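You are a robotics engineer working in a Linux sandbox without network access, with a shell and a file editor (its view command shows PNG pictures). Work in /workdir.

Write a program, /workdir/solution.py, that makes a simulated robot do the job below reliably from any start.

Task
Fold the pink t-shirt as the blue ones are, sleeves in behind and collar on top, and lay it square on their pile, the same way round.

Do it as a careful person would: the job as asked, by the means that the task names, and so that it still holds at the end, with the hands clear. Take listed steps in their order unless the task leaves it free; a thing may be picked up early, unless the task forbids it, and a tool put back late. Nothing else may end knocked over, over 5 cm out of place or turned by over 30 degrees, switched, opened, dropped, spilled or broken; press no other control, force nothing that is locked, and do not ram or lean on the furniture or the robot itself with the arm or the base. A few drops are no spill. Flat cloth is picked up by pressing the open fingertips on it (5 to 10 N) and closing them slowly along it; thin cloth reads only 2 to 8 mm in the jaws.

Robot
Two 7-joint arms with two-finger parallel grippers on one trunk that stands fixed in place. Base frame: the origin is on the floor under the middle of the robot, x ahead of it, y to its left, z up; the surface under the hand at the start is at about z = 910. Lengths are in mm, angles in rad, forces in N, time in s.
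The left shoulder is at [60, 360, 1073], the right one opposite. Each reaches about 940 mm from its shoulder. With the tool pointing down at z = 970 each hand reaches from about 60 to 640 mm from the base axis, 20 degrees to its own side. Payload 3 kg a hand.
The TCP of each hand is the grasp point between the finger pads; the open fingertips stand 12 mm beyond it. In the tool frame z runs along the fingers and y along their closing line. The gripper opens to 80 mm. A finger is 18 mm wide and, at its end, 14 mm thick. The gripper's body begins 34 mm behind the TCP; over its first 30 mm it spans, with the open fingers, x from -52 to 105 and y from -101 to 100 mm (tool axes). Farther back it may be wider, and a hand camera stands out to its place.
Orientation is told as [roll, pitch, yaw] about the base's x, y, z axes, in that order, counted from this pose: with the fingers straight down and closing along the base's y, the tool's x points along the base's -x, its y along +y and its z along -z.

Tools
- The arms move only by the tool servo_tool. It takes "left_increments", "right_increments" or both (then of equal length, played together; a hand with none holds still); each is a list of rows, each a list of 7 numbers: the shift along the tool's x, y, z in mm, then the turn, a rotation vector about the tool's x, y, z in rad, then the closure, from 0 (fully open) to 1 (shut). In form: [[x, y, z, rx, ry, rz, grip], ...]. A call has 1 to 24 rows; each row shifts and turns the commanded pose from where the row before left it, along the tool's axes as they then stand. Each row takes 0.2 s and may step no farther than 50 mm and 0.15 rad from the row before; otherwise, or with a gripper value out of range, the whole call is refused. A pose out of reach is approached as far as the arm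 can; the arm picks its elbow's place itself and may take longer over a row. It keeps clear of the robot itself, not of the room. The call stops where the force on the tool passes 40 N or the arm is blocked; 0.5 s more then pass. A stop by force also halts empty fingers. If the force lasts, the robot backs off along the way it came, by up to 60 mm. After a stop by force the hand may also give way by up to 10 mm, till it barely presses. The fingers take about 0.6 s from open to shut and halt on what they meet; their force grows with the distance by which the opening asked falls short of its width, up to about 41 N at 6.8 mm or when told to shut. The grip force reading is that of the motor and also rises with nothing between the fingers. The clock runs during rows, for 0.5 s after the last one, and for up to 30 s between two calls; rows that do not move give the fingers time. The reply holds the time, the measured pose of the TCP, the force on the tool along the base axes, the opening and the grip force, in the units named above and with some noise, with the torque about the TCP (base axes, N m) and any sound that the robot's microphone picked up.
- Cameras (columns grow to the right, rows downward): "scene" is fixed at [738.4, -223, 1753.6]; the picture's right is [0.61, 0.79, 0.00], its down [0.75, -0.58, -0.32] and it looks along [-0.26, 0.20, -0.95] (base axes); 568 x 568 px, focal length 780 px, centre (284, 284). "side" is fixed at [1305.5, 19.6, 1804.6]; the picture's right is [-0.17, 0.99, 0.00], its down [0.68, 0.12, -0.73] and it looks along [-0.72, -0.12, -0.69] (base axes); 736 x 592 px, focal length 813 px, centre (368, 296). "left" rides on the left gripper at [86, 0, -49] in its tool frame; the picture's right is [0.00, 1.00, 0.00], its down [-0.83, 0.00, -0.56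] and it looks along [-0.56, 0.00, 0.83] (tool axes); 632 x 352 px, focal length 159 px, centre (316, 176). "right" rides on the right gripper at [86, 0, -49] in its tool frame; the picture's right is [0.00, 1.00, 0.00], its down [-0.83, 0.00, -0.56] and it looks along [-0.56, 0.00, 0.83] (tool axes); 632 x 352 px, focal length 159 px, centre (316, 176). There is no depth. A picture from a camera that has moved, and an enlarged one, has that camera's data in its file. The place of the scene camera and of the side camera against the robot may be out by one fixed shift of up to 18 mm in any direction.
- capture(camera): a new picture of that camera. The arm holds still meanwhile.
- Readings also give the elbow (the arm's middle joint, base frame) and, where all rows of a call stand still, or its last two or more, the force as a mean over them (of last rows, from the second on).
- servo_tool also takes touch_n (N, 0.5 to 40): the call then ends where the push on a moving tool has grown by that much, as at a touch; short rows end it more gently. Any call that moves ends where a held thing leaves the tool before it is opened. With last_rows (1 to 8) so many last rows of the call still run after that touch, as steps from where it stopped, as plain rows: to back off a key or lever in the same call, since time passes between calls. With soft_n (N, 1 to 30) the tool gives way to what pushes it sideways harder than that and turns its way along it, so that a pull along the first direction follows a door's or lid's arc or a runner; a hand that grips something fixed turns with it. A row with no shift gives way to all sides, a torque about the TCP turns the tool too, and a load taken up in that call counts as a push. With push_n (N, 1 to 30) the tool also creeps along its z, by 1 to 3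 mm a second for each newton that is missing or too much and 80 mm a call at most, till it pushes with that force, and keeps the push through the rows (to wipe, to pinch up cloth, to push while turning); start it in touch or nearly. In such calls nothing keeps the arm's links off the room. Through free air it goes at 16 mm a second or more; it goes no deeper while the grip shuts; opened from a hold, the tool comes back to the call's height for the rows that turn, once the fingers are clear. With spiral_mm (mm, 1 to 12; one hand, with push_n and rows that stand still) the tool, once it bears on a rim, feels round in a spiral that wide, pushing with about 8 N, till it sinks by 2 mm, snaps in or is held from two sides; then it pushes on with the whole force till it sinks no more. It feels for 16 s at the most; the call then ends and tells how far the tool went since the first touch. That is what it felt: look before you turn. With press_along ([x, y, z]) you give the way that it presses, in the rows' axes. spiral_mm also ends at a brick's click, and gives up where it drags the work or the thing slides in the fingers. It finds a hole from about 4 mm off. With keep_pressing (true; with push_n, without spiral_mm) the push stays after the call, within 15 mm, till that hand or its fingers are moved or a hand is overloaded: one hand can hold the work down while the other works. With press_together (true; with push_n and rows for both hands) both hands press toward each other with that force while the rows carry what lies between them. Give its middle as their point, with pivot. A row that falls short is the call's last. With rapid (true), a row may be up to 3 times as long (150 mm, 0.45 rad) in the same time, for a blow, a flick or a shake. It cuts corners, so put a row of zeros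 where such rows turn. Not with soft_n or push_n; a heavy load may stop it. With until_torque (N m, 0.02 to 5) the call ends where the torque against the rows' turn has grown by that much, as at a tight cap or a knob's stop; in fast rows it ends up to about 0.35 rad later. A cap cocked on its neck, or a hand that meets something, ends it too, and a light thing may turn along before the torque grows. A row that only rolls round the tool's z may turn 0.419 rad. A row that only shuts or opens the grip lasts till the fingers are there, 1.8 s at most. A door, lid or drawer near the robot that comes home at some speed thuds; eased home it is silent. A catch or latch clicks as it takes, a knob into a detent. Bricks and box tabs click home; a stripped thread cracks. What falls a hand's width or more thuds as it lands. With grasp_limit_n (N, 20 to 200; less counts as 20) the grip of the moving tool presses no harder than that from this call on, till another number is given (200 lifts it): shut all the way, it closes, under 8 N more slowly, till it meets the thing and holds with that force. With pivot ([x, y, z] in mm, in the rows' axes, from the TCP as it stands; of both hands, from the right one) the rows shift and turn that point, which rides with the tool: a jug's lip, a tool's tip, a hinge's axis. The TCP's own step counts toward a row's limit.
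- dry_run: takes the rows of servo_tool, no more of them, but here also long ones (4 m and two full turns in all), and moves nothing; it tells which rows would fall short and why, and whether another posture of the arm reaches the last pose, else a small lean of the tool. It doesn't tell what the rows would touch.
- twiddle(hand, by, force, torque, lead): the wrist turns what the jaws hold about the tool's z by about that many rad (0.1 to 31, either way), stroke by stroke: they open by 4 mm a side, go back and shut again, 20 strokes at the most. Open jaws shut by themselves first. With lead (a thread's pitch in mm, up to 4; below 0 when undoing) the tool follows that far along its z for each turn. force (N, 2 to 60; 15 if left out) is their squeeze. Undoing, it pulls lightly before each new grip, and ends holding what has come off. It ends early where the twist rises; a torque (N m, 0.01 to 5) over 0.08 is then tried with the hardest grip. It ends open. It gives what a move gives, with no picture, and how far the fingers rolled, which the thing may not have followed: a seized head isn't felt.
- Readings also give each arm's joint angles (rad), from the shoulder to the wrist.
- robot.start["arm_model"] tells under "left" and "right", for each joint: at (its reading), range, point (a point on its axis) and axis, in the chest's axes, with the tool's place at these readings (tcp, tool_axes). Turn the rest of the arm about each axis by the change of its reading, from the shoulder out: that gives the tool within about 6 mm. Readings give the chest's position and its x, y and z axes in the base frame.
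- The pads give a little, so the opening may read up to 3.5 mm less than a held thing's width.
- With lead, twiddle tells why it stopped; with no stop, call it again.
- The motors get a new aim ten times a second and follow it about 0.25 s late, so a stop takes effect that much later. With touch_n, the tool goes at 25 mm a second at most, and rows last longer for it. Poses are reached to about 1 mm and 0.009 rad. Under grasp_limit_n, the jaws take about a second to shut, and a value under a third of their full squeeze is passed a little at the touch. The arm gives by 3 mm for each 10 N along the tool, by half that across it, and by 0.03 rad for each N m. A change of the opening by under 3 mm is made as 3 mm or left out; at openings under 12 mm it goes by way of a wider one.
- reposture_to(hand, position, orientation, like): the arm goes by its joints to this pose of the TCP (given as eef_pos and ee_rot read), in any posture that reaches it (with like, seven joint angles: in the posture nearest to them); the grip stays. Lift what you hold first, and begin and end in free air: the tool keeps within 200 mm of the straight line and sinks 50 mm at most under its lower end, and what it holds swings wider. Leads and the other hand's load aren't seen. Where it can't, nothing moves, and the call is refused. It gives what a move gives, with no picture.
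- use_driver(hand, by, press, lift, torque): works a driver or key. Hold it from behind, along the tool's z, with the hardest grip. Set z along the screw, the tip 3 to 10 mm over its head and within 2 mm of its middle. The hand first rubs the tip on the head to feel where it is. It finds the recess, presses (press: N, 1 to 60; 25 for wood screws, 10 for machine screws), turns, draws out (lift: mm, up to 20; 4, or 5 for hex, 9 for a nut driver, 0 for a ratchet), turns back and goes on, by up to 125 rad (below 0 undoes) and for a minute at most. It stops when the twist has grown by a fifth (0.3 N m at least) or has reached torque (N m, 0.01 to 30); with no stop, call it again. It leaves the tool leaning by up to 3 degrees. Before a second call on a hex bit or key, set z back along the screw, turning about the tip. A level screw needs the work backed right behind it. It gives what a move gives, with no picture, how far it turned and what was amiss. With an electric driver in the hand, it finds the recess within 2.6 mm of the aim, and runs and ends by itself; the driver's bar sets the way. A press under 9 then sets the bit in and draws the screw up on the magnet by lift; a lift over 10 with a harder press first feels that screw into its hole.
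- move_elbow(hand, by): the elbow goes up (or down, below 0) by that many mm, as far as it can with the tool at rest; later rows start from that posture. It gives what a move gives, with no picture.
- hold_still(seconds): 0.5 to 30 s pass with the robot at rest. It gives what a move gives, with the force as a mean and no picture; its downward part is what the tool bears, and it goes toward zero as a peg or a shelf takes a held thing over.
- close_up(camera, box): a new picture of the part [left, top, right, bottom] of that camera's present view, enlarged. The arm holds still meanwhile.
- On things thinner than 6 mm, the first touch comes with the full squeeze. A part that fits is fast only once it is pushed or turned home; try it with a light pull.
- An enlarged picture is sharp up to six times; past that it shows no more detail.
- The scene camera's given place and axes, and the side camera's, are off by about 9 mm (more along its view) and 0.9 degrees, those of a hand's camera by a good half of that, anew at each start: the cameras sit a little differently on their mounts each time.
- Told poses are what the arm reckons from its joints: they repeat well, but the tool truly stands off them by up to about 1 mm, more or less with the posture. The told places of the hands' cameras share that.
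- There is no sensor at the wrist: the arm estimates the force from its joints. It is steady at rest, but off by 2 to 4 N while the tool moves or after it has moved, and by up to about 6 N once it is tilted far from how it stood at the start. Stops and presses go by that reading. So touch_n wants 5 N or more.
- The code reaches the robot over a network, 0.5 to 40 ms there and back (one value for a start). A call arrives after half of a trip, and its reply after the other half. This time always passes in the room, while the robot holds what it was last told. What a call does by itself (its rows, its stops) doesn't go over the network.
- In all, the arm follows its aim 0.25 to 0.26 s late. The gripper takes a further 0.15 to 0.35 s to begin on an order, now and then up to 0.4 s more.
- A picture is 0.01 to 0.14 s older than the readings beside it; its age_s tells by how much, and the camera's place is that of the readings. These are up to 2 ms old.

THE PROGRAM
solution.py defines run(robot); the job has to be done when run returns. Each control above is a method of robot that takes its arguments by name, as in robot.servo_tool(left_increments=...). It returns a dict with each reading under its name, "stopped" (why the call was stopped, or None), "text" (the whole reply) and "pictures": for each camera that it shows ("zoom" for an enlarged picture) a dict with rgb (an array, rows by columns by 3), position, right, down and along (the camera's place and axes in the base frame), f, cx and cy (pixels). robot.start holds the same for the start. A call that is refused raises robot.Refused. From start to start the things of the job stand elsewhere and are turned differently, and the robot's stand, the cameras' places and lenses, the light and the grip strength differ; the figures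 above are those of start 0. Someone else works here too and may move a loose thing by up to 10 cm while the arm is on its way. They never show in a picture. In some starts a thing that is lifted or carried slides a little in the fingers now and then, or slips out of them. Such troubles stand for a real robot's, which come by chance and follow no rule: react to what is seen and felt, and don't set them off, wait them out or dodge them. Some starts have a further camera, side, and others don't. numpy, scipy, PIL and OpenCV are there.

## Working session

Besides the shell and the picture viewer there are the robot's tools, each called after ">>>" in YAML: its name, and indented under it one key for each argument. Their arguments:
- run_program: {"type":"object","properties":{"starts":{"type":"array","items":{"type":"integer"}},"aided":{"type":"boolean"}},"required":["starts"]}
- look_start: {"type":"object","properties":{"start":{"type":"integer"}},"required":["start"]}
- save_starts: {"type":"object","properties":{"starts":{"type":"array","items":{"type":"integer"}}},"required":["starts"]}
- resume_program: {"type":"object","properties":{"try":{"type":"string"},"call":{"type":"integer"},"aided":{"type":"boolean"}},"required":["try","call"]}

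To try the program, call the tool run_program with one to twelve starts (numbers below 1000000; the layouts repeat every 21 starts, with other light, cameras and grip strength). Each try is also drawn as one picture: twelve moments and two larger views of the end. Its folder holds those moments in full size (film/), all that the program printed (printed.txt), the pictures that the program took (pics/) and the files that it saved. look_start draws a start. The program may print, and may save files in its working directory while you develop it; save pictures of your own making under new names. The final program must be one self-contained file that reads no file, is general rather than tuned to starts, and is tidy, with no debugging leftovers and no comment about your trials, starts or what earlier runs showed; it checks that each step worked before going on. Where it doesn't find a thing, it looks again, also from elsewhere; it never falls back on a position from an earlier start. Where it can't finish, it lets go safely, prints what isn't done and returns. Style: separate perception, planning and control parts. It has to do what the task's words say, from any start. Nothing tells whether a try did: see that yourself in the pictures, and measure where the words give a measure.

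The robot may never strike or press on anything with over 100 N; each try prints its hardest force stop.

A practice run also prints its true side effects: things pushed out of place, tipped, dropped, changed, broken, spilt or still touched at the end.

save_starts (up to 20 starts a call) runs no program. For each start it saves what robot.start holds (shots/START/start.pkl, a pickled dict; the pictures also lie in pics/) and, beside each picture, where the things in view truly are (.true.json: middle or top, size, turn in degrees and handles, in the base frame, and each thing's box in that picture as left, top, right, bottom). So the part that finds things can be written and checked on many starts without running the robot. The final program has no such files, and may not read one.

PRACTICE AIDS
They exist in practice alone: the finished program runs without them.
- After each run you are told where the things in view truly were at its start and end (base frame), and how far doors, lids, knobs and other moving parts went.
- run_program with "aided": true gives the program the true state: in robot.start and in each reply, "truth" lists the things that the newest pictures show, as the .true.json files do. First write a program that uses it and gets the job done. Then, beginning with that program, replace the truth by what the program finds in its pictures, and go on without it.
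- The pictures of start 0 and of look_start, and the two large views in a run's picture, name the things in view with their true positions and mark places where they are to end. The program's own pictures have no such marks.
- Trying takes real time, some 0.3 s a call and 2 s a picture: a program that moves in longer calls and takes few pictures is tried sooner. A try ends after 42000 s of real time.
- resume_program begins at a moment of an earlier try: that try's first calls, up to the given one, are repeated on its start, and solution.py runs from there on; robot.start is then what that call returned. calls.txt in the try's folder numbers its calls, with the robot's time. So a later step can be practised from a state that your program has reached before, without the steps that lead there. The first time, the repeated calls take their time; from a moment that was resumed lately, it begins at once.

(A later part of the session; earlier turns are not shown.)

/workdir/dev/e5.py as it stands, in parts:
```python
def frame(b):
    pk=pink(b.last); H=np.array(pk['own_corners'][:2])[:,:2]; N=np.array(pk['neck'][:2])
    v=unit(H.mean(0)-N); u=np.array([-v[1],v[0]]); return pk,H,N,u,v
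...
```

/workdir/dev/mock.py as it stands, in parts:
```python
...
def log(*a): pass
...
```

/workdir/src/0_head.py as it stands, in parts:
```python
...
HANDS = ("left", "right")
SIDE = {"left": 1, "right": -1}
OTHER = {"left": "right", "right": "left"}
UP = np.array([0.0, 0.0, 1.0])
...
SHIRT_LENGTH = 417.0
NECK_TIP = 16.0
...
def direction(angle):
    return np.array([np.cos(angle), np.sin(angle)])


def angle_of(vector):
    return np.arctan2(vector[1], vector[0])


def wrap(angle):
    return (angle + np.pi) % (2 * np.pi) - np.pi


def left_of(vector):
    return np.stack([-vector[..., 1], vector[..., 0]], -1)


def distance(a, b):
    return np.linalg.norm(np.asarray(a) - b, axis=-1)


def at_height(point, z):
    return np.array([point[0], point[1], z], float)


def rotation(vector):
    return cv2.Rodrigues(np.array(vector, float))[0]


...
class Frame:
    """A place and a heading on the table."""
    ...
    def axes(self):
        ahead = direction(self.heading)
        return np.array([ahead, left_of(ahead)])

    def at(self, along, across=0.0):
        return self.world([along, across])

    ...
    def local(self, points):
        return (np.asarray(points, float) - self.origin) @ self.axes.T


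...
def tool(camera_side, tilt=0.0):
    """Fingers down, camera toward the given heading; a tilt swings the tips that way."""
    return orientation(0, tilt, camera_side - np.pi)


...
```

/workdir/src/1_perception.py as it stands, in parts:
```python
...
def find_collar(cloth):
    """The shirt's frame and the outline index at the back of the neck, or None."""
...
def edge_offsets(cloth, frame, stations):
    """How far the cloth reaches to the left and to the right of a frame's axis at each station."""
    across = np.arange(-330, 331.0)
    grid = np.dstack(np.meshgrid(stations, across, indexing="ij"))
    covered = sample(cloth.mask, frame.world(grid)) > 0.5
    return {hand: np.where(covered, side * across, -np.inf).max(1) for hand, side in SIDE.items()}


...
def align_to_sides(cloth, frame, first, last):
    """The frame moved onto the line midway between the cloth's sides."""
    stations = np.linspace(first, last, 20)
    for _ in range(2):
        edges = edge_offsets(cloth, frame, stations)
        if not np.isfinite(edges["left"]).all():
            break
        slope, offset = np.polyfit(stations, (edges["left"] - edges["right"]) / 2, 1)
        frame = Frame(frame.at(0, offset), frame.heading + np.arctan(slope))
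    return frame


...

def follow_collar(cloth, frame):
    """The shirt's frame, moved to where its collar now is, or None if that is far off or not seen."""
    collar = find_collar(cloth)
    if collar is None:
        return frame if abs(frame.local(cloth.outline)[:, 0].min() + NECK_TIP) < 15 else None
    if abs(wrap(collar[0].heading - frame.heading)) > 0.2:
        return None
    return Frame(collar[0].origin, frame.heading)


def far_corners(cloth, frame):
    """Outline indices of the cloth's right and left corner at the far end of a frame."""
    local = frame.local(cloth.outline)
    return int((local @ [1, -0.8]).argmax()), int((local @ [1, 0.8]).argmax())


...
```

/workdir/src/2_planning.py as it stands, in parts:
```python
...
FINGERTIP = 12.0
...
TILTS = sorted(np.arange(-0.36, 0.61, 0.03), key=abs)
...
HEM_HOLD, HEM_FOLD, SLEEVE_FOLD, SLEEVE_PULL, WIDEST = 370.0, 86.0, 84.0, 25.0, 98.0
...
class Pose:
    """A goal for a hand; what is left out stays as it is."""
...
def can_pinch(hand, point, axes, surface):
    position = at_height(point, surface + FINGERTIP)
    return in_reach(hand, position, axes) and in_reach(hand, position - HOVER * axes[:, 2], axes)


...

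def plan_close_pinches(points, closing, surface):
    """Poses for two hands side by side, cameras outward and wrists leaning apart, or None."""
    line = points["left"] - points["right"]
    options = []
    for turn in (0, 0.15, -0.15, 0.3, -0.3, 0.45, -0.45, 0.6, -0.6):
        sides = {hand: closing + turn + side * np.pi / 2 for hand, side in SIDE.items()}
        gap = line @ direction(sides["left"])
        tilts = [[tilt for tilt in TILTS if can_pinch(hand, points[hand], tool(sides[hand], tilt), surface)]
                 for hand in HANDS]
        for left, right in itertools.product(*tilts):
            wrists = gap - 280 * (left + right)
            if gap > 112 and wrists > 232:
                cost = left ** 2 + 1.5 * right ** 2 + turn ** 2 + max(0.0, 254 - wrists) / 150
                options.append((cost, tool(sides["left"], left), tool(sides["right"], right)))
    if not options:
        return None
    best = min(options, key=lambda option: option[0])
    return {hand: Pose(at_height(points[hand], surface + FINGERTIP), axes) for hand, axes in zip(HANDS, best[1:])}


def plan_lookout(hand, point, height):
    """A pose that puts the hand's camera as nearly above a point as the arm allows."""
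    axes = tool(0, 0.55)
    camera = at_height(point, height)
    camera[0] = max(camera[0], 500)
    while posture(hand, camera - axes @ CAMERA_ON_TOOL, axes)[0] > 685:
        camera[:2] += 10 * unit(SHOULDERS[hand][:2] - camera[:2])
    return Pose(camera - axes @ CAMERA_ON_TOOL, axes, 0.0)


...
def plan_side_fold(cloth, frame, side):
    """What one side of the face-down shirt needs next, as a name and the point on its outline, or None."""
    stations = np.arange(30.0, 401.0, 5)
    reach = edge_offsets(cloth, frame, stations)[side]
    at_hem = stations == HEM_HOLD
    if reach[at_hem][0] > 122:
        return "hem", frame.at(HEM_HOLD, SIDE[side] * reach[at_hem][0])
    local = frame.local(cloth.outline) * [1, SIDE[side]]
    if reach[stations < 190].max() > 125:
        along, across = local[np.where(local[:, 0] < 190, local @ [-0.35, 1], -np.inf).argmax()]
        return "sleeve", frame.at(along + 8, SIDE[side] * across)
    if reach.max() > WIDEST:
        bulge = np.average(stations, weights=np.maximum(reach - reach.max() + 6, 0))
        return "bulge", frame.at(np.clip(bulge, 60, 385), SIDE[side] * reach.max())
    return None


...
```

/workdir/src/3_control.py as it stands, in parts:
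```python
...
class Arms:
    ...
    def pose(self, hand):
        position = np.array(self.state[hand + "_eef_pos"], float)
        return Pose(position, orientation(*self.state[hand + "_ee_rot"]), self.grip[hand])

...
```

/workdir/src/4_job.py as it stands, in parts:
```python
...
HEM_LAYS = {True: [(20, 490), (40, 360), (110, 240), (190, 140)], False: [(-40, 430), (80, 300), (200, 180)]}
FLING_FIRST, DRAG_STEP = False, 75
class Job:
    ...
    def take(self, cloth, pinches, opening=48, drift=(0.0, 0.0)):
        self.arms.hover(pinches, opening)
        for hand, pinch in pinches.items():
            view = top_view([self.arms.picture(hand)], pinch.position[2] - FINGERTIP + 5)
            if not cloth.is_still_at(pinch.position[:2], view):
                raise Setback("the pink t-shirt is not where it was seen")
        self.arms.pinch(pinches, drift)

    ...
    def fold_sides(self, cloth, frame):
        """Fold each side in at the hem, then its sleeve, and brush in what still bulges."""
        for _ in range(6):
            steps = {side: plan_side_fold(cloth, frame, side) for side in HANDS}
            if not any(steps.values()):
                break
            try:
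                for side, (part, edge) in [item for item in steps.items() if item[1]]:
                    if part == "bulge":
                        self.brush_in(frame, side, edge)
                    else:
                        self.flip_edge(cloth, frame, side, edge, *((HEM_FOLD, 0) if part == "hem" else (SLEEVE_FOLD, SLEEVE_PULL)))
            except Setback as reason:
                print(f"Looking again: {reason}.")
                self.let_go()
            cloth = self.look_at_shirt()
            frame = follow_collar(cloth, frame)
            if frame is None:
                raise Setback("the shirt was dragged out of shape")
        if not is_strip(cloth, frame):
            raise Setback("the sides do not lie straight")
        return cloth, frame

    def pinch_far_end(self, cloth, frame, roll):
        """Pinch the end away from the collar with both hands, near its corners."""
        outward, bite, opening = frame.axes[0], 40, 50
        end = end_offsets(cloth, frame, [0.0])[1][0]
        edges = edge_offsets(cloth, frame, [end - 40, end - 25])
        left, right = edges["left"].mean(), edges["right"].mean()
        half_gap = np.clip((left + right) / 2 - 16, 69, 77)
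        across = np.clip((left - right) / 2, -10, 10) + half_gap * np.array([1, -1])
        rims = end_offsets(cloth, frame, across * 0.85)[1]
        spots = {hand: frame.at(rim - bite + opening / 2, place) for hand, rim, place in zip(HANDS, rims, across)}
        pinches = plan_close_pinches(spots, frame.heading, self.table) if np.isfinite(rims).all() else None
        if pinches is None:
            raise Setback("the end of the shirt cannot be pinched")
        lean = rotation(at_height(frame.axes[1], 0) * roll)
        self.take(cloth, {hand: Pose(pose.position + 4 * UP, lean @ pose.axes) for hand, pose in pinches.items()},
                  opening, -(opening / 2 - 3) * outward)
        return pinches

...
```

```bash
cd /workdir && python3 - <<'E'
p=open('/workdir/src/2_planning.py').read()
a=p.index("def plan_close_pinches"); b=p.index("def plan_lookout")
p=p[:a]+'''def plan_close_pinches(points, closing, surface, roll=0.0):
    """Poses for two hands side by side, cameras outward and wrists leaning apart, or None. A roll lowers the far finger."""
    line = points["left"] - points["right"]
    for rolled in (roll, roll / 2, 0.0):
        lean, options = rotation(at_height(left_of(direction(closing)), 0) * rolled), []
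        for turn in (0, 0.15, -0.15, 0.3, -0.3, 0.45, -0.45):
            sides = {hand: closing + turn + side * np.pi / 2 for hand, side in SIDE.items()}
            gap = line @ direction(sides["left"])
            choices = [[(tilt, axes) for tilt in TILTS for axes in [lean @ tool(sides[hand], tilt)]
                        if can_pinch(hand, points[hand], axes, surface)] for hand in HANDS]
            for (left, left_axes), (right, right_axes) in itertools.product(*choices):
                wrists = gap - 280 * (left + right)
                if gap > 112 and wrists > 232:
                    cost = left ** 2 + 1.5 * right ** 2 + turn ** 2 + max(0.0, 254 - wrists) / 150
                    options.append((cost, left_axes, right_axes))
        if options:
            best = min(options, key=lambda option: option[0])[1:]
            return {hand: Pose(at_height(points[hand], surface + FINGERTIP + 4), axes) for hand, axes in zip(HANDS, best)}
    return None


'''+p[b:]
p=p.replace('''    reach = edge_offsets(cloth, frame, stations)[side]
    at_hem''','''    edges = edge_offsets(cloth, frame, stations)
    reach = edges[side]
    at_hem''')
p=p.replace('''    if reach.max() > WIDEST:
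        bulge = np.average(stations, weights=np.maximum(reach - reach.max() + 6, 0))
        return "bulge", frame.at(np.clip(bulge, 60, 385), SIDE[side] * reach.max())
''','''    excess = np.minimum(reach - WIDEST, reach + edges[OTHER[side]] - 2 * WIDEST + 2)
    if excess.max() > 0:
        bulge = np.clip(np.average(stations, weights=np.maximum(excess - excess.max() + 6, 0)), 60, 385)
        return "bulge", frame.at(bulge, SIDE[side] * reach[np.abs(stations - bulge) < 45].max())
''')
open('/workdir/src/2_planning.py','w').write(p)
p=open('/workdir/src/1_perception.py').read()
a=p.index("def follow_collar"); b=p.index("def far_corners")
p=p[:a]+'''def follow_collar(cloth, frame):
    """The shirt's frame, brought to where its collar now is, or None if the shirt is out of shape."""
    collar = find_collar(cloth)
    if collar is None:
        return frame if abs(frame.local(cloth.outline)[:, 0].min() + NECK_TIP) < 15 else None
    neck = collar[0]
    if abs(wrap(neck.heading - frame.heading)) > 0.25:
        return None
    if distance(neck.origin, frame.origin) > 25:
        return Frame(neck.origin, frame.heading)
    return Frame(neck.origin, angle_of(frame.at(SHIRT_LENGTH) - neck.origin))


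'''+p[b:]
open('/workdir/src/1_perception.py','w').write(p)
s=open('/workdir/src/4_job.py').read()
s=s.replace("plan_close_pinches(spots, frame.heading, self.table) if","plan_close_pinches(spots, frame.heading, self.table, roll) if")
s=s.replace('''        lean = rotation(at_height(frame.axes[1], 0) * roll)
        self.take(cloth, {hand: Pose(pose.position + 4 * UP, lean @ pose.axes) for hand, pose in pinches.items()},
                  opening, -(opening / 2 - 3) * outward)
''','''        self.take(cloth, pinches, opening, -(opening / 2 - 3) * outward)
''')
s=s.replace('''        for _ in range(6):
            steps = {side: plan_side_fold(cloth, frame, side) for side in HANDS}
            if not any(steps.values()):
                break
            try:
                for side, (part, edge) in [item for item in steps.items() if item[1]]:
                    if part == "bulge":
''','''        brushed = []
        for _ in range(7):
            steps = [(side, *step) for side in HANDS for step in [plan_side_fold(cloth, frame, side)] if step]
            folds = [step for step in steps if step[1] != "bulge"]
            steps = folds or [step for step in steps if brushed.count(step[0]) < 2]
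            if not steps:
                break
            try:
                for side, part, edge in steps:
                    if part == "bulge":
                        brushed.append(side)
''')
open('/workdir/src/4_job.py','w').write(s)
E
cat > dev/var.py <<'E'
def variant(robot):
    t = robot.start['truth']
    key = [int([x for x in t if n in x['name']][0]['centre'][0]) for n in ('pink', 'blue')]
    L = [[701, 497], [603, 429], [658, 424], [691, 461], [570, 501], [677, 435], [613, 480], [701, 471], [681, 542], [566, 426], [571, 457], [667, 407], [700, 468], [621, 516], [678, 418], [668, 454], [662, 464], [610, 458], [717, 536], [626, 458]]
    k = min(range(20), key=lambda i: abs(L[i][0] - key[0]) + abs(L[i][1] - key[1]))
    fast = dict(DRAG_STEP=145, HEM_LAYS={**HEM_LAYS, False: [(-20, 420), (70, 320), (160, 220), (240, 140)]})
    V = {7: dict(), 12: dict(SLEEVE_PULL=35), 13: dict(FLING_FIRST=True), 14: dict(fast), 15: dict(fast, SLEEVE_PULL=35), 16: dict(FLING_FIRST=True, SLEEVE_PULL=35),
         17: dict(fast, SLEEVE_PULL=15), 19: dict(SLEEVE_PULL=15), 4: dict(fast), 1: dict(), 18: dict(), 8: dict(FLING_FIRST=True)}
    globals().update(V.get(k, {}))
    log('VARIANT', k, V.get(k))
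E
python3 dev/chk.py 017 | head -5; V=1 python3 dev/mock.py 017_start18 1,2,3,4,5,6,7,8,8,9,10 "" | tail -22 | cut -c1-250; python3 dev/mock.py 017_start4 1,2,3,4,5,6,7,8,8,9,10 "" | cut -c1-200
```

```text
017s0 [ 5 -4] 91-210s72 69-186s69 | [ 4 -2] 92-115b232 72-102b234 | [ 9 -4] 54-92 64-86 | P 222x174 t-0.06 o2 f0.91 True
017s1 [ 5 10] 84-210s106 87-222s91 | [5 6] 89-104b249 86-108b164 S | [5 8] 84-91 85-110b89 S | P 222x197 t0.05 o2 f0.92 True
017s2 [ 2 -3] 82-219s128 95-233s125 | [ 2 -2] 83-106b238 85-111b288 S | [ 5 -4] 85-100 81-90 S | P 222x186 t0.00 o2 f0.92 True
017s3 [5 0] 88-234s122 86-197s89 | [ 7 -3] 105-123b89 86-123b86 | [13 -7] 87-120b74 79-124b63 | P 225x234 t0.08 o6 f0.86 False
017s4 [ 5 -5] 89-216s96 81-187s99 | [  3 -10] 76-93 75-89 S | [  3 -10] 76-92 77-90 S | [  3 -10] 76-93 76-90 S | [  3 -10] 75-92 78-86 S
brush_in fold_sides l [ 430  340 1250] z[ 0.  0. -1.] r [ 634 -203 1005] z[ 0. -0. -1.]
hover take l [ 762    7 1004] z[-0.06 -0.23 -0.97] r [ 821 -157 1004] z[-0.02  0.25 -0.97]
pinch take l [757 -10 934] z[-0.06 -0.23 -0.97] r [ 820 -137  934] z[-0.02  0.25 -0.97]
take pinch_far_end l [757 -10 926] z[-0.06 -0.23 -0.97] r [ 820 -137  926] z[-0.02  0.25 -0.97]
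take pinch_far_end l [736 -17 926] z[-0.06 -0.23 -0.97] r [ 799 -145  926] z[-0.02  0.25 -0.97]
carry fold_in_half l [ 429 -155  950] z[ 0.1  -0.23 -0.97] r [ 487 -285  950] z[-0.06  0.15 -0.99]
release fold_in_half l [ 393 -159 1042] z[ 0.1  -0.23 -0.97] r [ 458 -306 1043] z[-0.06  0.15 -0.99]
Starting over: the hem does not lie square on the shoulders.
hover take l [ 443 -112 1002] z[ 0.03 -0.08 -1.  ] r [ 513 -293 1002] z[-0.03  0.08 -1.  ]
pinch take l [ 445 -118  930] z[ 0.03 -0.08 -1.  ] r [ 511 -286  930] z[-0.03  0.08 -1.  ]
take take_edge l [ 445 -118  926] z[ 0.03 -0.08 -1.  ] r [ 511 -286  926] z[-0.03  0.08 -1.  ]
take take_edge l [ 445 -118  926] z[ 0.03 -0.08 -1.  ] r [ 511 -286  926] z[-0.03  0.08 -1.  ]
carry lift l [ 480 -104 1400] z[ 0.17 -0.31 -0.93] r [ 551 -270 1400] z[-0.06  0.15 -0.99]
carry lay_from_shoulders l [ 554  -73 1030] z[ 0.1  -0.23 -0.97] r [ 624 -238 1030] z[-0.06  0.15 -0.99]
carry lay_from_shoulders l [ 393 -141  932] z[ 0.1  -0.23 -0.97] r [ 463 -307  932] z[-0.06  0.15 -0.99]
release lay_from_shoulders l [ 389 -130 1021] z[ 0.1  -0.23 -0.97] r [ 466 -313 1021] z[-0.06  0.15 -0.99]
hover take l [ 429  340 1250] z[ 0.  0. -1.] r [ 613  145 1036] z[-0. -0. -1.]
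pinch take l [ 429  340 1250] z[ 0.  0. -1.] r [613 145 964] z[-0. -0. -1.]
take shake_out l [ 429  340 1250] z[ 0.  0. -1.] r [613 145 926] z[-0. -0. -1.]
Looking again: a move fell short.
ended StopIteration()
 rows 532 out of reach [('right', (np.int64(800), np.int64(-150), np.int64(1000)), 705)][ WARN:0@1.972] global loadsave.cpp:275 findDecoder imread_('/workdir/runs/017_start4/top_10.png'): can't open/read file: check file path/integrity
Traceback (most recent call last):
  File "/workdir/dev/mock.py", line 42, in <module>
    try: job.run(); job.stand_clear()
         ~~~~~~~^^
  File "<string>", line 1012, in run
  File "<string>", line 1207, in spread
  File "/workdir/dev/mock.py", line 36, in <lambda>
    job.look_at_shirt=lambda z=None:find_cloth(cv2.imread(f'/workdir/runs/{run}/top_{next(it):02d}.png')[...,::-1].astype('f4'),pink_pixels)
                                               ~~~~~~~~~~~~~~~~~~~~~~~~~~~~~~~~~~~~~~~~~~~~~~~~~~~~~~~~~^^^^^^^^^^
TypeError: 'NoneType' object is not subscriptable
```

```bash
cd /workdir && ls && cat build.sh && wc -l src/*.py dev/hook.py dev/var.py && cat src/0_head.py
```

```text
__pycache__
build.sh
dev
pics
runs
shots
solution.py
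src
src_017
start0
tmp
#!/bin/sh
# build.sh final | dev | var
cd /workdir; cat src/[0-9]_*.py > solution.py
[ "$1" != final ] && cat dev/hook.py >> solution.py
[ "$1" = var ] && cat dev/var.py >> solution.py
python3 -m py_compile solution.py
  132 src/0_head.py
  504 src/1_perception.py
  239 src/2_planning.py
  117 src/3_control.py
  394 src/4_job.py
   58 dev/hook.py
   10 dev/var.py
 1454 total
"""Fold the pink t-shirt as the blue ones are and lay it on their pile.

The heap is opened by a sleeve, laid out from its shoulders and then from its
hem, so that it lies flat on its face. Both sides are folded in, the hem is
folded up to the shoulders, and the packet is turned over onto the pile.
Every step is checked in a top view from a hand camera.

Lengths are in mm and angles in rad, in the base frame. Places on the shirt
are (along, across): from the back of the neck toward the hem, and to the left.
"""
import itertools
from dataclasses import dataclass

import cv2
import numpy as np
from scipy import ndimage
from scipy.optimize import least_squares
from scipy.spatial.transform import Rotation

HANDS = ("left", "right")
SIDE = {"left": 1, "right": -1}
OTHER = {"left": "right", "right": "left"}
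UP = np.array([0.0, 0.0, 1.0])
NOMINAL_TABLE = 910.0

SHIRT_LENGTH = 417.0
NECK_TIP = 16.0
SLEEVE_OUT = 178.0
HALF_SHIRT = np.array([(0, 0), (-4, 25), (-NECK_TIP, 50), (-1, 75), (20, 130), (43, 180), (82, 243), (168, 203),
                       (162, 160), (SHIRT_LENGTH, 158)], float)
SHIRT = np.vstack([HALF_SHIRT, HALF_SHIRT[:0:-1] * [1, -1]])


class Setback(Exception):
    """A step did not work; the shirt has to be looked at afresh."""


class GiveUp(Exception):
    """The job cannot be finished."""


# ---------------------------------------------------------------- geometry

def unit(vector):
    return np.asarray(vector, float) / np.linalg.norm(vector)


def direction(angle):
    return np.array([np.cos(angle), np.sin(angle)])


def angle_of(vector):
    return np.arctan2(vector[1], vector[0])


def wrap(angle):
    return (angle + np.pi) % (2 * np.pi) - np.pi


def left_of(vector):
    return np.stack([-vector[..., 1], vector[..., 0]], -1)


def distance(a, b):
    return np.linalg.norm(np.asarray(a) - b, axis=-1)


def at_height(point, z):
    return np.array([point[0], point[1], z], float)


def rotation(vector):
    return cv2.Rodrigues(np.array(vector, float))[0]


def resample(polygon, step):
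    """Evenly spaced points round a closed polygon."""
    closed = np.vstack([polygon, polygon[:1]])
    run = np.r_[0, np.cumsum(distance(closed[1:], closed[:-1]))]
    marks = np.arange(0, run[-1], step)
    return np.column_stack([np.interp(marks, run, closed[:, k]) for k in (0, 1)])


@dataclass
class Frame:
    """A place and a heading on the table."""
    origin: np.ndarray
    heading: float

    @property
    def axes(self):
        ahead = direction(self.heading)
        return np.array([ahead, left_of(ahead)])

    def at(self, along, across=0.0):
        return self.world([along, across])

    def world(self, points):
        return self.origin + np.asarray(points, float) @ self.axes

    def local(self, points):
        return (np.asarray(points, float) - self.origin) @ self.axes.T


def orientation(roll, pitch, yaw):
    return Rotation.from_euler("xyz", [roll, pitch, yaw]).as_matrix() @ np.diag([-1.0, 1.0, -1.0])


def tool(camera_side, tilt=0.0):
    """Fingers down, camera toward the given heading; a tilt swings the tips that way."""
    return orientation(0, tilt, camera_side - np.pi)


def camera_side(axes):
    """Heading of the camera side of a tool that points roughly down."""
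    hinge = np.cross(axes[:, 2], -UP)
    size = np.linalg.norm(hinge)
    if size > 1e-9:
        axes = rotation(hinge / size * np.arctan2(size, -axes[2, 2])) @ axes
    return angle_of(axes[:, 0])


def blend(hand, first, last, share):
    """An orientation between two others, turning the way that the wrist allows."""
    middle = -0.9 * SIDE[hand]
    yaws = [middle + wrap(camera_side(axes) - np.pi - middle) for axes in (first, last)]
    leans = [Rotation.from_matrix(axes @ orientation(0, 0, yaw).T).as_rotvec()
             for axes, yaw in zip((first, last), yaws)]
    lean = leans[0] + (leans[1] - leans[0]) * share
    return rotation(lean) @ orientation(0, 0, yaws[0] + (yaws[1] - yaws[0]) * share)
```

```bash
cd /workdir && cat src/1_perception.py
```

```text
# -------------------------------------------------------------- perception

MAP_CORNER = np.array([1150.0, 600.0])
MAP_SHAPE = (980, 1450)
TABLE_GREY = 80.0


def to_pixels(points, step=1):
    """Column and row of table points in a top view."""
    return ((MAP_CORNER - np.asarray(points, float)) / step)[..., ::-1]


def to_table(pixels, step=1):
    return MAP_CORNER - np.asarray(pixels, float)[..., ::-1] * step


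def sample(image, points):
    """Values of a top view at table points."""
    pixels = np.moveaxis(to_pixels(points)[..., ::-1], -1, 0)
    return ndimage.map_coordinates(image, pixels, output=float, order=1)


class Picture:
    """A hand camera's picture; mount is that camera's shift and turn on its hand."""

    def __init__(self, hand, data, mount):
        self.hand, self.rgb, self.mount = hand, data["rgb"], mount
        self.told_origin = np.array(data["position"], float)
        self.told_axes = np.array([data["right"], data["down"], data["along"]], float).T
        self.lens = np.array([[data["f"], 0, data["cx"] - 0.5], [0, data["f"], data["cy"] - 0.5], [0, 0, 1]])

    @property
    def origin(self):
        return self.told_origin + self.told_axes @ self.mount[:3]

    def homography(self, z):
        """From points of the level plane at height z to pixels."""
        axes = self.told_axes @ rotation(self.mount[3:])
        return self.lens @ axes.T @ np.column_stack([[1, 0, 0], [0, 1, 0], UP * z - self.origin])

    def project(self, points, z):
        return cv2.perspectiveTransform(np.array([points], float), self.homography(z))[0]

    def cast(self, pixels, z):
        return cv2.perspectiveTransform(np.array([pixels], float), np.linalg.inv(self.homography(z)))[0]

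    def from_above(self, z, step=1, rows=1.0):
        """The top view of the plane at height z, and where this picture covers it."""
        warp = self.homography(z) @ np.array([[0, -step, MAP_CORNER[0]], [-step, 0, MAP_CORNER[1]], [0, 0, 1]])
        size = (MAP_SHAPE[1] // step, MAP_SHAPE[0] // step)
        usable = np.zeros(self.rgb.shape[:2], np.uint8)
        usable[2:int(len(usable) * rows) - 2, 2:-2] = 1
        image = cv2.warpPerspective(self.rgb, warp, size, flags=cv2.WARP_INVERSE_MAP | cv2.INTER_LINEAR)
        seen = cv2.warpPerspective(usable, warp, size, flags=cv2.WARP_INVERSE_MAP | cv2.INTER_NEAREST)
        depth = warp[2, 0] * np.arange(size[0]) + warp[2, 1] * np.arange(size[1])[:, None] + warp[2, 2]
        return image, (seen > 0) & (depth > 20)


def table_colour(picture):
    """The colour that the bare table has in a wide picture."""
    image, seen = picture.from_above(NOMINAL_TABLE, step=10)
    colours = image[seen] + 3.0
    places = to_table(np.argwhere(seen)[:, ::-1], 10)
    bare = (colours.max(1) < np.minimum(1.6 * colours.min(1), 200)) & (places[:, 0] > 400) & (places[:, 1] < 200)
    logs = np.log(colours[bare] if bare.sum() > 50 else picture.rgb.reshape(-1, 3) + 3.0)
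    level = logs.mean(1, keepdims=True)
    return np.exp(np.median(logs - level, 0) + np.median(level))


def top_view(pictures, z):
    """One top view from a wide picture and enlarged parts of it, with the table a neutral grey."""
    wide, seen = pictures[0].from_above(z)
    view = (wide * seen[..., None]).astype(np.float32)
    for picture in pictures[1:]:
        part, seen = picture.from_above(z)
        ours, theirs = part[seen].astype(float), wide[seen].astype(float)
        fair = (np.maximum(ours, theirs).max(1) < 245) & (theirs.min(1) > 10)
        if fair.any():
            view[seen] = ours * theirs[fair].sum(0) / ours[fair].sum(0)
    return view * (TABLE_GREY / table_colour(pictures[0])).astype(np.float32)


def table_texture(picture, z):
    """The fine pattern of the bare table in a coarse top view, and where it is trustworthy."""
    image, seen = picture.from_above(z, step=2, rows=0.72)
    image = image.astype(np.float32) + 4
    smooth = cv2.GaussianBlur(image, (0, 0), 2)
    places = to_table(np.dstack(np.meshgrid(np.arange(seen.shape[1]), np.arange(seen.shape[0]))), 2)
    seen &= distance(places, picture.origin[:2]) < 1.3 * (picture.origin[2] - z)
    seen &= (smooth.max(2) < 1.5 * smooth.min(2)) & (smooth.max(2) < 240) & (places[..., 0] > 330)
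    grey = np.log(image.mean(2))
    pattern = cv2.GaussianBlur(grey, (0, 0), 1) - cv2.GaussianBlur(grey, (0, 0), 5)
    return pattern, ndimage.minimum_filter(seen, 25)


def match_texture(first, second, search, radius=12):
    """Pairs of table points at which two top views show the same pattern."""
    span = radius + search
    both = np.pad((first[1] & second[1])[span:-span, span:-span], span).astype(np.uint8)
    spots = cv2.goodFeaturesToTrack(first[0], 40, 0.01, 14, mask=both, blockSize=15)
    pairs = []
    for column, row in [] if spots is None else spots[:, 0].astype(int):
        patch = first[0][row - radius:row + radius + 1, column - radius:column + radius + 1]
        area = second[0][row - span:row + span + 1, column - span:column + span + 1]
        score = cv2.matchTemplate(area, patch, cv2.TM_CCOEFF_NORMED).astype(float)
        peak = np.array(np.unravel_index(score.argmax(), score.shape))
        if score.max() < 0.7 or peak.min() == 0 or peak.max() == 2 * search:
            continue
        near = score[peak[0] - 1:peak[0] + 2, peak[1] - 1:peak[1] + 2]
        slope = np.array([near[2, 1] - near[0, 1], near[1, 2] - near[1, 0]]) / 2
        mixed = (near[2, 2] + near[0, 0] - near[0, 2] - near[2, 0]) / 4
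        bend = np.array([[np.diff(near[:, 1], 2)[0], mixed], [mixed, np.diff(near[1], 2)[0]]])
        if np.linalg.eigvalsh(bend)[1] < -0.02:
            shift = peak - search - np.linalg.solve(bend, slope)
            pairs.append(to_table([(column, row), (column + shift[1], row + shift[0])], 2))
    return np.array(pairs)


def calibrate(pictures):
    """Both cameras' mounts and the table's height, such that all pictures agree on the table."""
    spread = np.array([5, 5, 5, 0.008, 0.008, 0.008])

    def apply(guess):
        mounts = {"left": guess[:6] * spread, "right": guess[6:12] * spread}
        for picture in pictures:
            picture.mount = mounts[picture.hand]
        return mounts, NOMINAL_TABLE + 5 * guess[12]

    def misfit(guess, links):
        z = apply(guess)[1]
        return np.concatenate([(a.cast(in_a, z) - b.cast(in_b, z)).ravel() for a, in_a, b, in_b in links] + [guess])

    best = np.zeros(13)
    for search, tolerance in ((12, 3.0), (4, 1.0), (4, 1.0)):
        table = apply(best)[1]
        textures = [(picture, table_texture(picture, table)) for picture in pictures]
        links = []
        for (a, first), (b, second) in itertools.combinations(textures, 2):
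            pairs = match_texture(first, second, search)
            if len(pairs):
                links.append((a, a.project(pairs[:, 0], table), b, b.project(pairs[:, 1], table)))
        best = least_squares(misfit, best, loss="cauchy", f_scale=tolerance, args=(links,)).x
    return apply(best)


def hues(view):
    """Logarithms of red and of blue against green."""
    red, green, blue = np.moveaxis(np.log(cv2.GaussianBlur(view, (0, 0), 1) + 4), -1, 0)
    return red - green, blue - green


def largest_patch(mask, least_area):
    """The largest connected part of a mask with its holes filled, or None."""
    mask = cv2.morphologyEx(mask.astype(np.uint8), cv2.MORPH_OPEN, np.ones((3, 3)))
    contours = cv2.findContours(mask, cv2.RETR_EXTERNAL, cv2.CHAIN_APPROX_NONE)[0]
    contour = max(contours, key=cv2.contourArea, default=None)
    if contour is None or cv2.contourArea(contour) < least_area:
        return None
    return cv2.drawContours(np.zeros_like(mask), [contour], 0, 1, cv2.FILLED)


def pink_pixels(view):
    red, blue = hues(view)
    return (0.4 * red + blue > 0.24) & (red > 0.06) & (blue > 0.08)


def blue_pixels(view):
    red, blue = hues(view)
    return (blue - red > 0.42) & (red < -0.15)


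def yellow_pixels(view):
    red, blue = hues(view)
    return (blue < -0.5) & (red < 0.35) & (red > -0.05)


def cardboard_pixels(view):
    red, blue = hues(view)
    tan = ndimage.uniform_filter((red - blue > 0.2) & (blue < -0.1) & (blue > -0.4), 9, output=float) > 0.6
    return ndimage.maximum_filter(ndimage.minimum_filter(tan, 41), 41)


class Cloth:
    """A garment in a top view: its outline, anticlockwise in steps of 1 mm, and what lies along it."""

    def __init__(self, view, mask):
        self.view, self.mask = view, mask
        self.area = float(mask.sum())
        self.depth = cv2.distanceTransform(mask, cv2.DIST_L2, 5) - cv2.distanceTransform(1 - mask, cv2.DIST_L2, 5)
        self.centre = to_table(np.argwhere(mask).mean(0)[::-1])
        contour = cv2.findContours(mask, cv2.RETR_EXTERNAL, cv2.CHAIN_APPROX_NONE)[0][0][:, 0]
        outline = resample(ndimage.gaussian_filter1d(to_table(contour), 1.5, axis=0, mode="wrap"), 1.0)
        if (left_of(outline) * np.roll(outline, -1, 0)).sum() < 0:
            outline = outline[::-1]
        self.outline = outline
        smooth = ndimage.gaussian_filter1d(outline, 4, axis=0, mode="wrap")
        tangent = np.roll(smooth, -3, 0) - np.roll(smooth, 3, 0)
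        self.inward = left_of(tangent) / np.linalg.norm(tangent, axis=1, keepdims=True)
        before, after = outline - np.roll(outline, 12, 0), np.roll(outline, -12, 0) - outline
        self.turn = np.arctan2((left_of(before) * after).sum(1), (before * after).sum(1))
        peaks = self.turn == ndimage.maximum_filter1d(self.turn, 25, mode="wrap")
        self.corners = np.flatnonzero(peaks & (self.turn > 0.55))
        grey = np.log(view.sum(2) + 10)
        band = sample(grey, smooth[:, None] + self.inward[:, None] * np.arange(26)[:, None])
        band = ndimage.gaussian_filter(band, (4, 0.8), mode=("wrap", "nearest"))
        self.stitch = (np.minimum(band[:, 3:17], band[:, 11:25]) - band[:, 7:21]).max(1)

    def point(self, index):
        return self.outline[index % len(self.outline)]

    def nearest(self, point):
        return int(distance(self.outline, point).argmin())

    def outward(self, index, span=12):
        return -left_of(unit(self.point(index + span) - self.point(index - span)))

    def flower(self):
        """Where the yellow heart of the print shows, or None."""
        heart = np.argwhere(yellow_pixels(self.view) & (self.depth > -30))
        return to_table(heart.mean(0)[::-1]) if len(heart) > 150 else None

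    def is_still_at(self, point, view):
        """Whether a new view shows the cloth round a point as this one does."""
        near = point + np.array(list(itertools.product(range(-48, 49, 4), repeat=2)))
        depth = sample(self.depth, near)
        pink = sample(pink_pixels(view).astype(np.uint8), near) > 0.5
        return (pink & (depth > 8)).sum() >= 0.6 * (depth > 8).sum() and (pink & (depth < -20)).sum() <= 0.5 * (depth < -20).sum()

    def stitched_runs(self, gap):
        """Stretches of the outline with a seam just inside, as arrays of indices."""
        marked = self.stitch > 0.03
        marked = ndimage.minimum_filter1d(ndimage.maximum_filter1d(marked, gap, mode="wrap"), gap, mode="wrap")
        start = int(marked.argmin())
        labels, count = ndimage.label(np.roll(marked, -start))
        return [(np.flatnonzero(labels == k) + start) % len(marked) for k in range(1, count + 1)]


def find_cloth(view, pixels):
    mask = largest_patch(pixels(view), 6000)
    return None if mask is None else Cloth(view, mask)


def find_collar(cloth):
    """The shirt's frame and the outline index at the back of the neck, or None."""
    count, found = len(cloth.outline), []
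    for first, last in itertools.permutations(cloth.corners, 2):
        length = (last - first) % count
        a, b = cloth.point(first), cloth.point(last)
        if not (85 < length < 135 and 80 < distance(a, b) < 120):
            continue
        frame = Frame((a + b) / 2, angle_of(left_of(b - a)))
        arc = frame.local(cloth.point(np.arange(first, first + length)))
        depth = arc[:, 0].max()
        hollow = np.abs(arc[:, 0] - depth * (1 - (2 * arc[:, 1] / distance(a, b)) ** 2)).mean()
        shoulders = frame.local(cloth.point(np.array([first - 45, last + 45])))
        seam = cloth.stitch[np.arange(first + 15, first + length - 15) % count]
        if (4 < depth < 32 and hollow < 3.5 and np.median(seam) > 0.02 and shoulders[:, 0].min() > 5
                and np.abs(shoulders[:, 1]).min() > 58):
            middle = (first + length // 2) % count
            found.append((hollow, Frame(frame.at(NECK_TIP), frame.heading), middle))
    return min(found, key=lambda item: item[0])[1:] if found else None


def find_hem(cloth):
    """Outline indices of the hem's right and left corner, seen from the collar, or None."""
    count = len(cloth.outline)
    for run in sorted(cloth.stitched_runs(25), key=len, reverse=True):
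        for trim in range(0, len(run) - 200, 10):
            for part in (run[trim:], run[:len(run) - trim], run[trim // 2:len(run) - trim // 2]):
                a, b = cloth.outline[part[[15, -15]]]
                frame = Frame((a + b) / 2, angle_of(-left_of(b - a)))
                if np.ptp(frame.local(cloth.outline[part[15:-15]])[:, 0]) > 28:
                    continue
                around = np.arange(part[0] - 70, part[0] + len(part) + 70) % count
                local = frame.local(cloth.outline[around])
                right, left = (local @ [1, -1]).argmax(), (local @ [1, 1]).argmax()
                width = local[left, 1] - local[right, 1]
                if 265 < width < 345 and (cloth.stitch[around[right:left]] > 0.03).mean() > 0.75:
                    return around[right], around[left]
    return None


def rank_corners(cloth):
    """Corners to pull a heap open by: the near end of a sleeve's stitched edge, then those that stick out."""
    count = len(cloth.outline)
    scores = {corner: cloth.turn[corner] / 2 + distance(cloth.point(corner), cloth.centre) / 200 for corner in cloth.corners}
    bonus = dict.fromkeys(scores, 0.0)
    for first, last in itertools.permutations(cloth.corners, 2):
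        if not 50 < (last - first) % count < 115:
            continue
        edge = np.arange(first + 8, first + (last - first) % count - 8) % count
        points = cloth.outline[edge]
        bow = np.abs((points - points[0]) @ left_of(unit(points[-1] - points[0]))).max()
        quality = (cloth.stitch[edge] > 0.04).mean() * np.exp(-bow / 12) * min(cloth.turn[[first, last]].min(), 1.0)
        nearer = min((first, last), key=lambda corner: cloth.point(corner)[0])
        bonus[nearer] = max(bonus[nearer], 4 * quality)
    return sorted(scores, key=lambda corner: -scores[corner] - bonus[corner])


def edge_offsets(cloth, frame, stations):
    """How far the cloth reaches to the left and to the right of a frame's axis at each station."""
    across = np.arange(-330, 331.0)
    grid = np.dstack(np.meshgrid(stations, across, indexing="ij"))
    covered = sample(cloth.mask, frame.world(grid)) > 0.5
    return {hand: np.where(covered, side * across, -np.inf).max(1) for hand, side in SIDE.items()}


def end_offsets(cloth, frame, stations):
    """Where the cloth begins and ends along a frame's axis at each station across it."""
    along = np.arange(-200, 560.0)
    grid = np.dstack(np.meshgrid(along, stations))
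    covered = sample(cloth.mask, frame.world(grid)) > 0.5
    return np.where(covered, along, np.inf).min(1), np.where(covered, along, -np.inf).max(1)


def align_to_sides(cloth, frame, first, last):
    """The frame moved onto the line midway between the cloth's sides."""
    stations = np.linspace(first, last, 20)
    for _ in range(2):
        edges = edge_offsets(cloth, frame, stations)
        if not np.isfinite(edges["left"]).all():
            break
        slope, offset = np.polyfit(stations, (edges["left"] - edges["right"]) / 2, 1)
        frame = Frame(frame.at(0, offset), frame.heading + np.arctan(slope))
    return frame


class ShirtFit:
    """The outline of a flat shirt fitted to the cloth, and by how much each part of the cloth misses it."""

    PARTS = {"collar": [(0, 0), (-4, 25), (-11, 48), (-1, 75), (9, 100), (20, 130)],
             "side": [(along, 159) for along in range(200, 361, 32)],
             "corner": [(392, 157), (410, 149), (414, 130)],
             "hem": [(SHIRT_LENGTH, across) for across in (20, 60, 100)]}

    def __init__(self, cloth):
        marks = {name: np.vstack([points, np.array(points) * [1, -1]]) for name, points in self.PARTS.items()}
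        inner = np.array([point for point in itertools.product(range(0, 420, 20), range(-240, 241, 20))
                          if cv2.pointPolygonTest(SHIRT.astype(np.float32), point, False) > 0])
        rough = max((Frame(cloth.centre - inner[:, 0].mean() * direction(heading), heading)
                     for heading in np.arange(-np.pi, np.pi, 0.1)),
                    key=lambda frame: sample(cloth.mask, frame.world(inner)).sum())
        every = np.vstack(list(marks.values()))
        best = least_squares(lambda guess: sample(cloth.depth, Frame(guess[:2], guess[2] / 200).world(every)),
                             [*rough.origin, 200 * rough.heading], loss="cauchy", f_scale=6).x
        self.frame = Frame(best[:2], best[2] / 200)
        self.misses = {name: np.abs(sample(cloth.depth, self.frame.world(points))).max() for name, points in marks.items()}
        self.sleeve_reach = min(reach.max() for reach in edge_offsets(cloth, self.frame, np.arange(70, 150, 10)).values())

    @property
    def body_is_flat(self):
        return self.misses["side"] < 14 and self.misses["corner"] < 23 and self.misses["hem"] < 14

    @property
    def is_flat(self):
        return self.body_is_flat and self.misses["collar"] < 14 and self.sleeve_reach > SLEEVE_OUT


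def follow_collar(cloth, frame):
    """The shirt's frame, brought to where its collar now is, or None if the shirt is out of shape."""
    collar = find_collar(cloth)
    if collar is None:
        return frame if abs(frame.local(cloth.outline)[:, 0].min() + NECK_TIP) < 15 else None
    neck = collar[0]
    if abs(wrap(neck.heading - frame.heading)) > 0.25:
        return None
    if distance(neck.origin, frame.origin) > 25:
        return Frame(neck.origin, frame.heading)
    return Frame(neck.origin, angle_of(frame.at(SHIRT_LENGTH) - neck.origin))


def far_corners(cloth, frame):
    """Outline indices of the cloth's right and left corner at the far end of a frame."""
    local = frame.local(cloth.outline)
    return int((local @ [1, -0.8]).argmax()), int((local @ [1, 0.8]).argmax())


def side_tips(cloth, frame):
    """Outline indices of what sticks out most at the right and at the left of a frame's near half."""
    local = frame.local(cloth.outline)
    return [int((local @ [-0.4, side]).argmax()) for side in (-1, 1)]


def is_strip(cloth, frame):
    """Whether the shirt lies at its full length with both sides folded in."""
    reach = np.array(list(edge_offsets(cloth, frame, np.arange(50, 391, 10)).values()))
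    hem = end_offsets(cloth, frame, [-50, 0, 50])[1]
    return reach.min() > 55 and reach.max() < 114 and np.abs(hem - SHIRT_LENGTH).max() < 28


@dataclass
class Packet:
    """A folded shirt; its frame is at its middle, and its print is given in that frame."""
    frame: Frame
    length: float
    width: float
    flower: np.ndarray = None

    def corners(self):
        return self.frame.world(np.array([(1, 1), (-1, 1), (-1, -1), (1, -1)]) * [self.length, self.width] / 2)

    def beyond(self, points):
        """How far points lie outside the packet's rectangle."""
        return (np.abs(self.frame.local(points)) - [self.length / 2, self.width / 2]).max(-1)


def measure_packet(cloth, heading):
    frame = align_to_sides(cloth, Frame(cloth.centre, heading), -75, 60)
    edges = edge_offsets(cloth, frame, np.linspace(-75, 60, 12))
    along = frame.local(cloth.outline)[:, 0]
    middle = Frame(frame.at((along.max() + along.min()) / 2), frame.heading)
    flower = cloth.flower()
    return Packet(middle, np.ptp(along), float(np.median(edges["left"] + edges["right"])),
                  None if flower is None else middle.local(flower))


def find_pile(view):
    """The top shirt of the pile, heading for its collar. Its print lies toward the fold."""
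    cloth = find_cloth(view, blue_pixels)
    flower = None if cloth is None else cloth.flower()
    if flower is None:
        return None
    box = cv2.boxPoints(cv2.minAreaRect(cloth.outline.astype(np.float32)))
    axis = max(np.roll(box, 1, 0) - box, key=lambda side: unit(side) @ (cloth.centre - flower))
    return measure_packet(cloth, angle_of(axis))


def moved_pile(view, pile):
    """The pile at its new place, if a view in which its print shows says that it was moved; else None."""
    seen = find_pile(view)
    if seen is None:
        return None
    flower = seen.frame.world(seen.flower)
    if distance(flower, pile.frame.world(pile.flower)) < 15:
        return None
    origin = Frame(flower, seen.frame.heading).world(-pile.flower)
    return Packet(Frame(origin, seen.frame.heading), pile.length, pile.width, pile.flower)


def is_foldable(cloth, packet):
    """Whether the half-folded shirt is square enough to go on the pile."""
    return (185 < packet.length < 242 and 155 < packet.width < 218 and packet.beyond(cloth.outline).max() < 24
            and cloth.area > 0.82 * packet.length * packet.width)


def creased_share(cloth, packet):
    """The part of a packet's plain top, below the collar, that lies in the shadow of creases."""
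    plain = ndimage.minimum_filter(pink_pixels(cloth.view) & (cloth.depth > 8), 13).astype(np.float32)
    shade = np.log(cloth.view[..., 0] + 10) * plain
    fine, broad = (cv2.GaussianBlur(shade, (0, 0), size) / (cv2.GaussianBlur(plain, (0, 0), size) + 1e-6) for size in (1.5, 8))
    spots = np.argwhere(plain)
    below = packet.frame.local(to_table(spots[:, ::-1]))[:, 0] < packet.length / 2 - 80
    return ((fine - broad)[tuple(spots[below].T)] < -0.08).mean()


def packet_faults(cloth, pile):
    """What is wrong with the shirt as it lies on the pile."""
    packet = measure_packet(cloth, pile.frame.heading)
    corners = pile.frame.local(packet.corners()) - pile.frame.local(pile.corners())
    wanted_flower = [pile.flower[0] + (packet.length - pile.length) / 2, pile.flower[1]]
    checks = {"its size is not that of the others": max(abs(packet.length - pile.length), abs(packet.width - pile.width - 3)) > 24,
              "it is not square on the pile": np.abs(corners).max() > 25,
              "a part sticks out": packet.beyond(cloth.outline).max() > 15,
              "it is not folded square": cloth.area < 0.85 * packet.length * packet.width,
              "its collar is not on top in the middle": packet.flower is None or distance(packet.flower, wanted_flower) > 28,
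              "it is creased": creased_share(cloth, packet) > 0.03}
    return [fault for fault, found in checks.items() if found]


def pile_height(pictures, table):
    """Height of the print on the pile, from where several pictures see its yellow heart."""
    rays = []
    for picture in pictures:
        view = top_view([picture], table + 40)
        pile = largest_patch(blue_pixels(view), 20000)
        heart = None if pile is None else largest_patch(yellow_pixels(view) & (pile > 0), 250)
        if heart is not None:
            spot = at_height(to_table(np.argwhere(heart).mean(0)[::-1]), table + 40)
            rays.append((spot, (spot - picture.origin) / (spot[2] - picture.origin[2])))
    if len(rays) < 2:
        return None
    spots, slopes = np.array(rays).transpose(1, 0, 2)
    rises = np.arange(-30.0, 70.0)
    points = spots[:, :2] + rises[:, None, None] * slopes[:, :2]
    scatter = distance(points, np.median(points, axis=1, keepdims=True)).sum(1)
    return table + 40 + rises[scatter.argmin()]


def find_table_edge(view, pile):
    """The table's near edge, as a frame that heads onto the table. It has a bright trim."""
    grey = np.log(view.min(2) + 10)
    nearest = min(pile.corners(), key=lambda corner: corner[0])
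    along = np.arange(-140.0, 40.0)
    grid = np.dstack(np.meshgrid(along, np.arange(-600.0, -60.0, 10), indexing="ij"))
    best = (0.35, Frame(nearest, 0.0))
    for heading in np.arange(-0.12, 0.121, 0.01):
        frame = Frame(nearest, heading)
        strip = sample(grey, frame.world(grid))
        contrast = np.percentile(strip[:-12] - strip[12:], 40, axis=1)
        if contrast.max() > best[0]:
            best = (contrast.max(), Frame(frame.at(along[contrast.argmax()] + 5), heading))
    return best[1]
```

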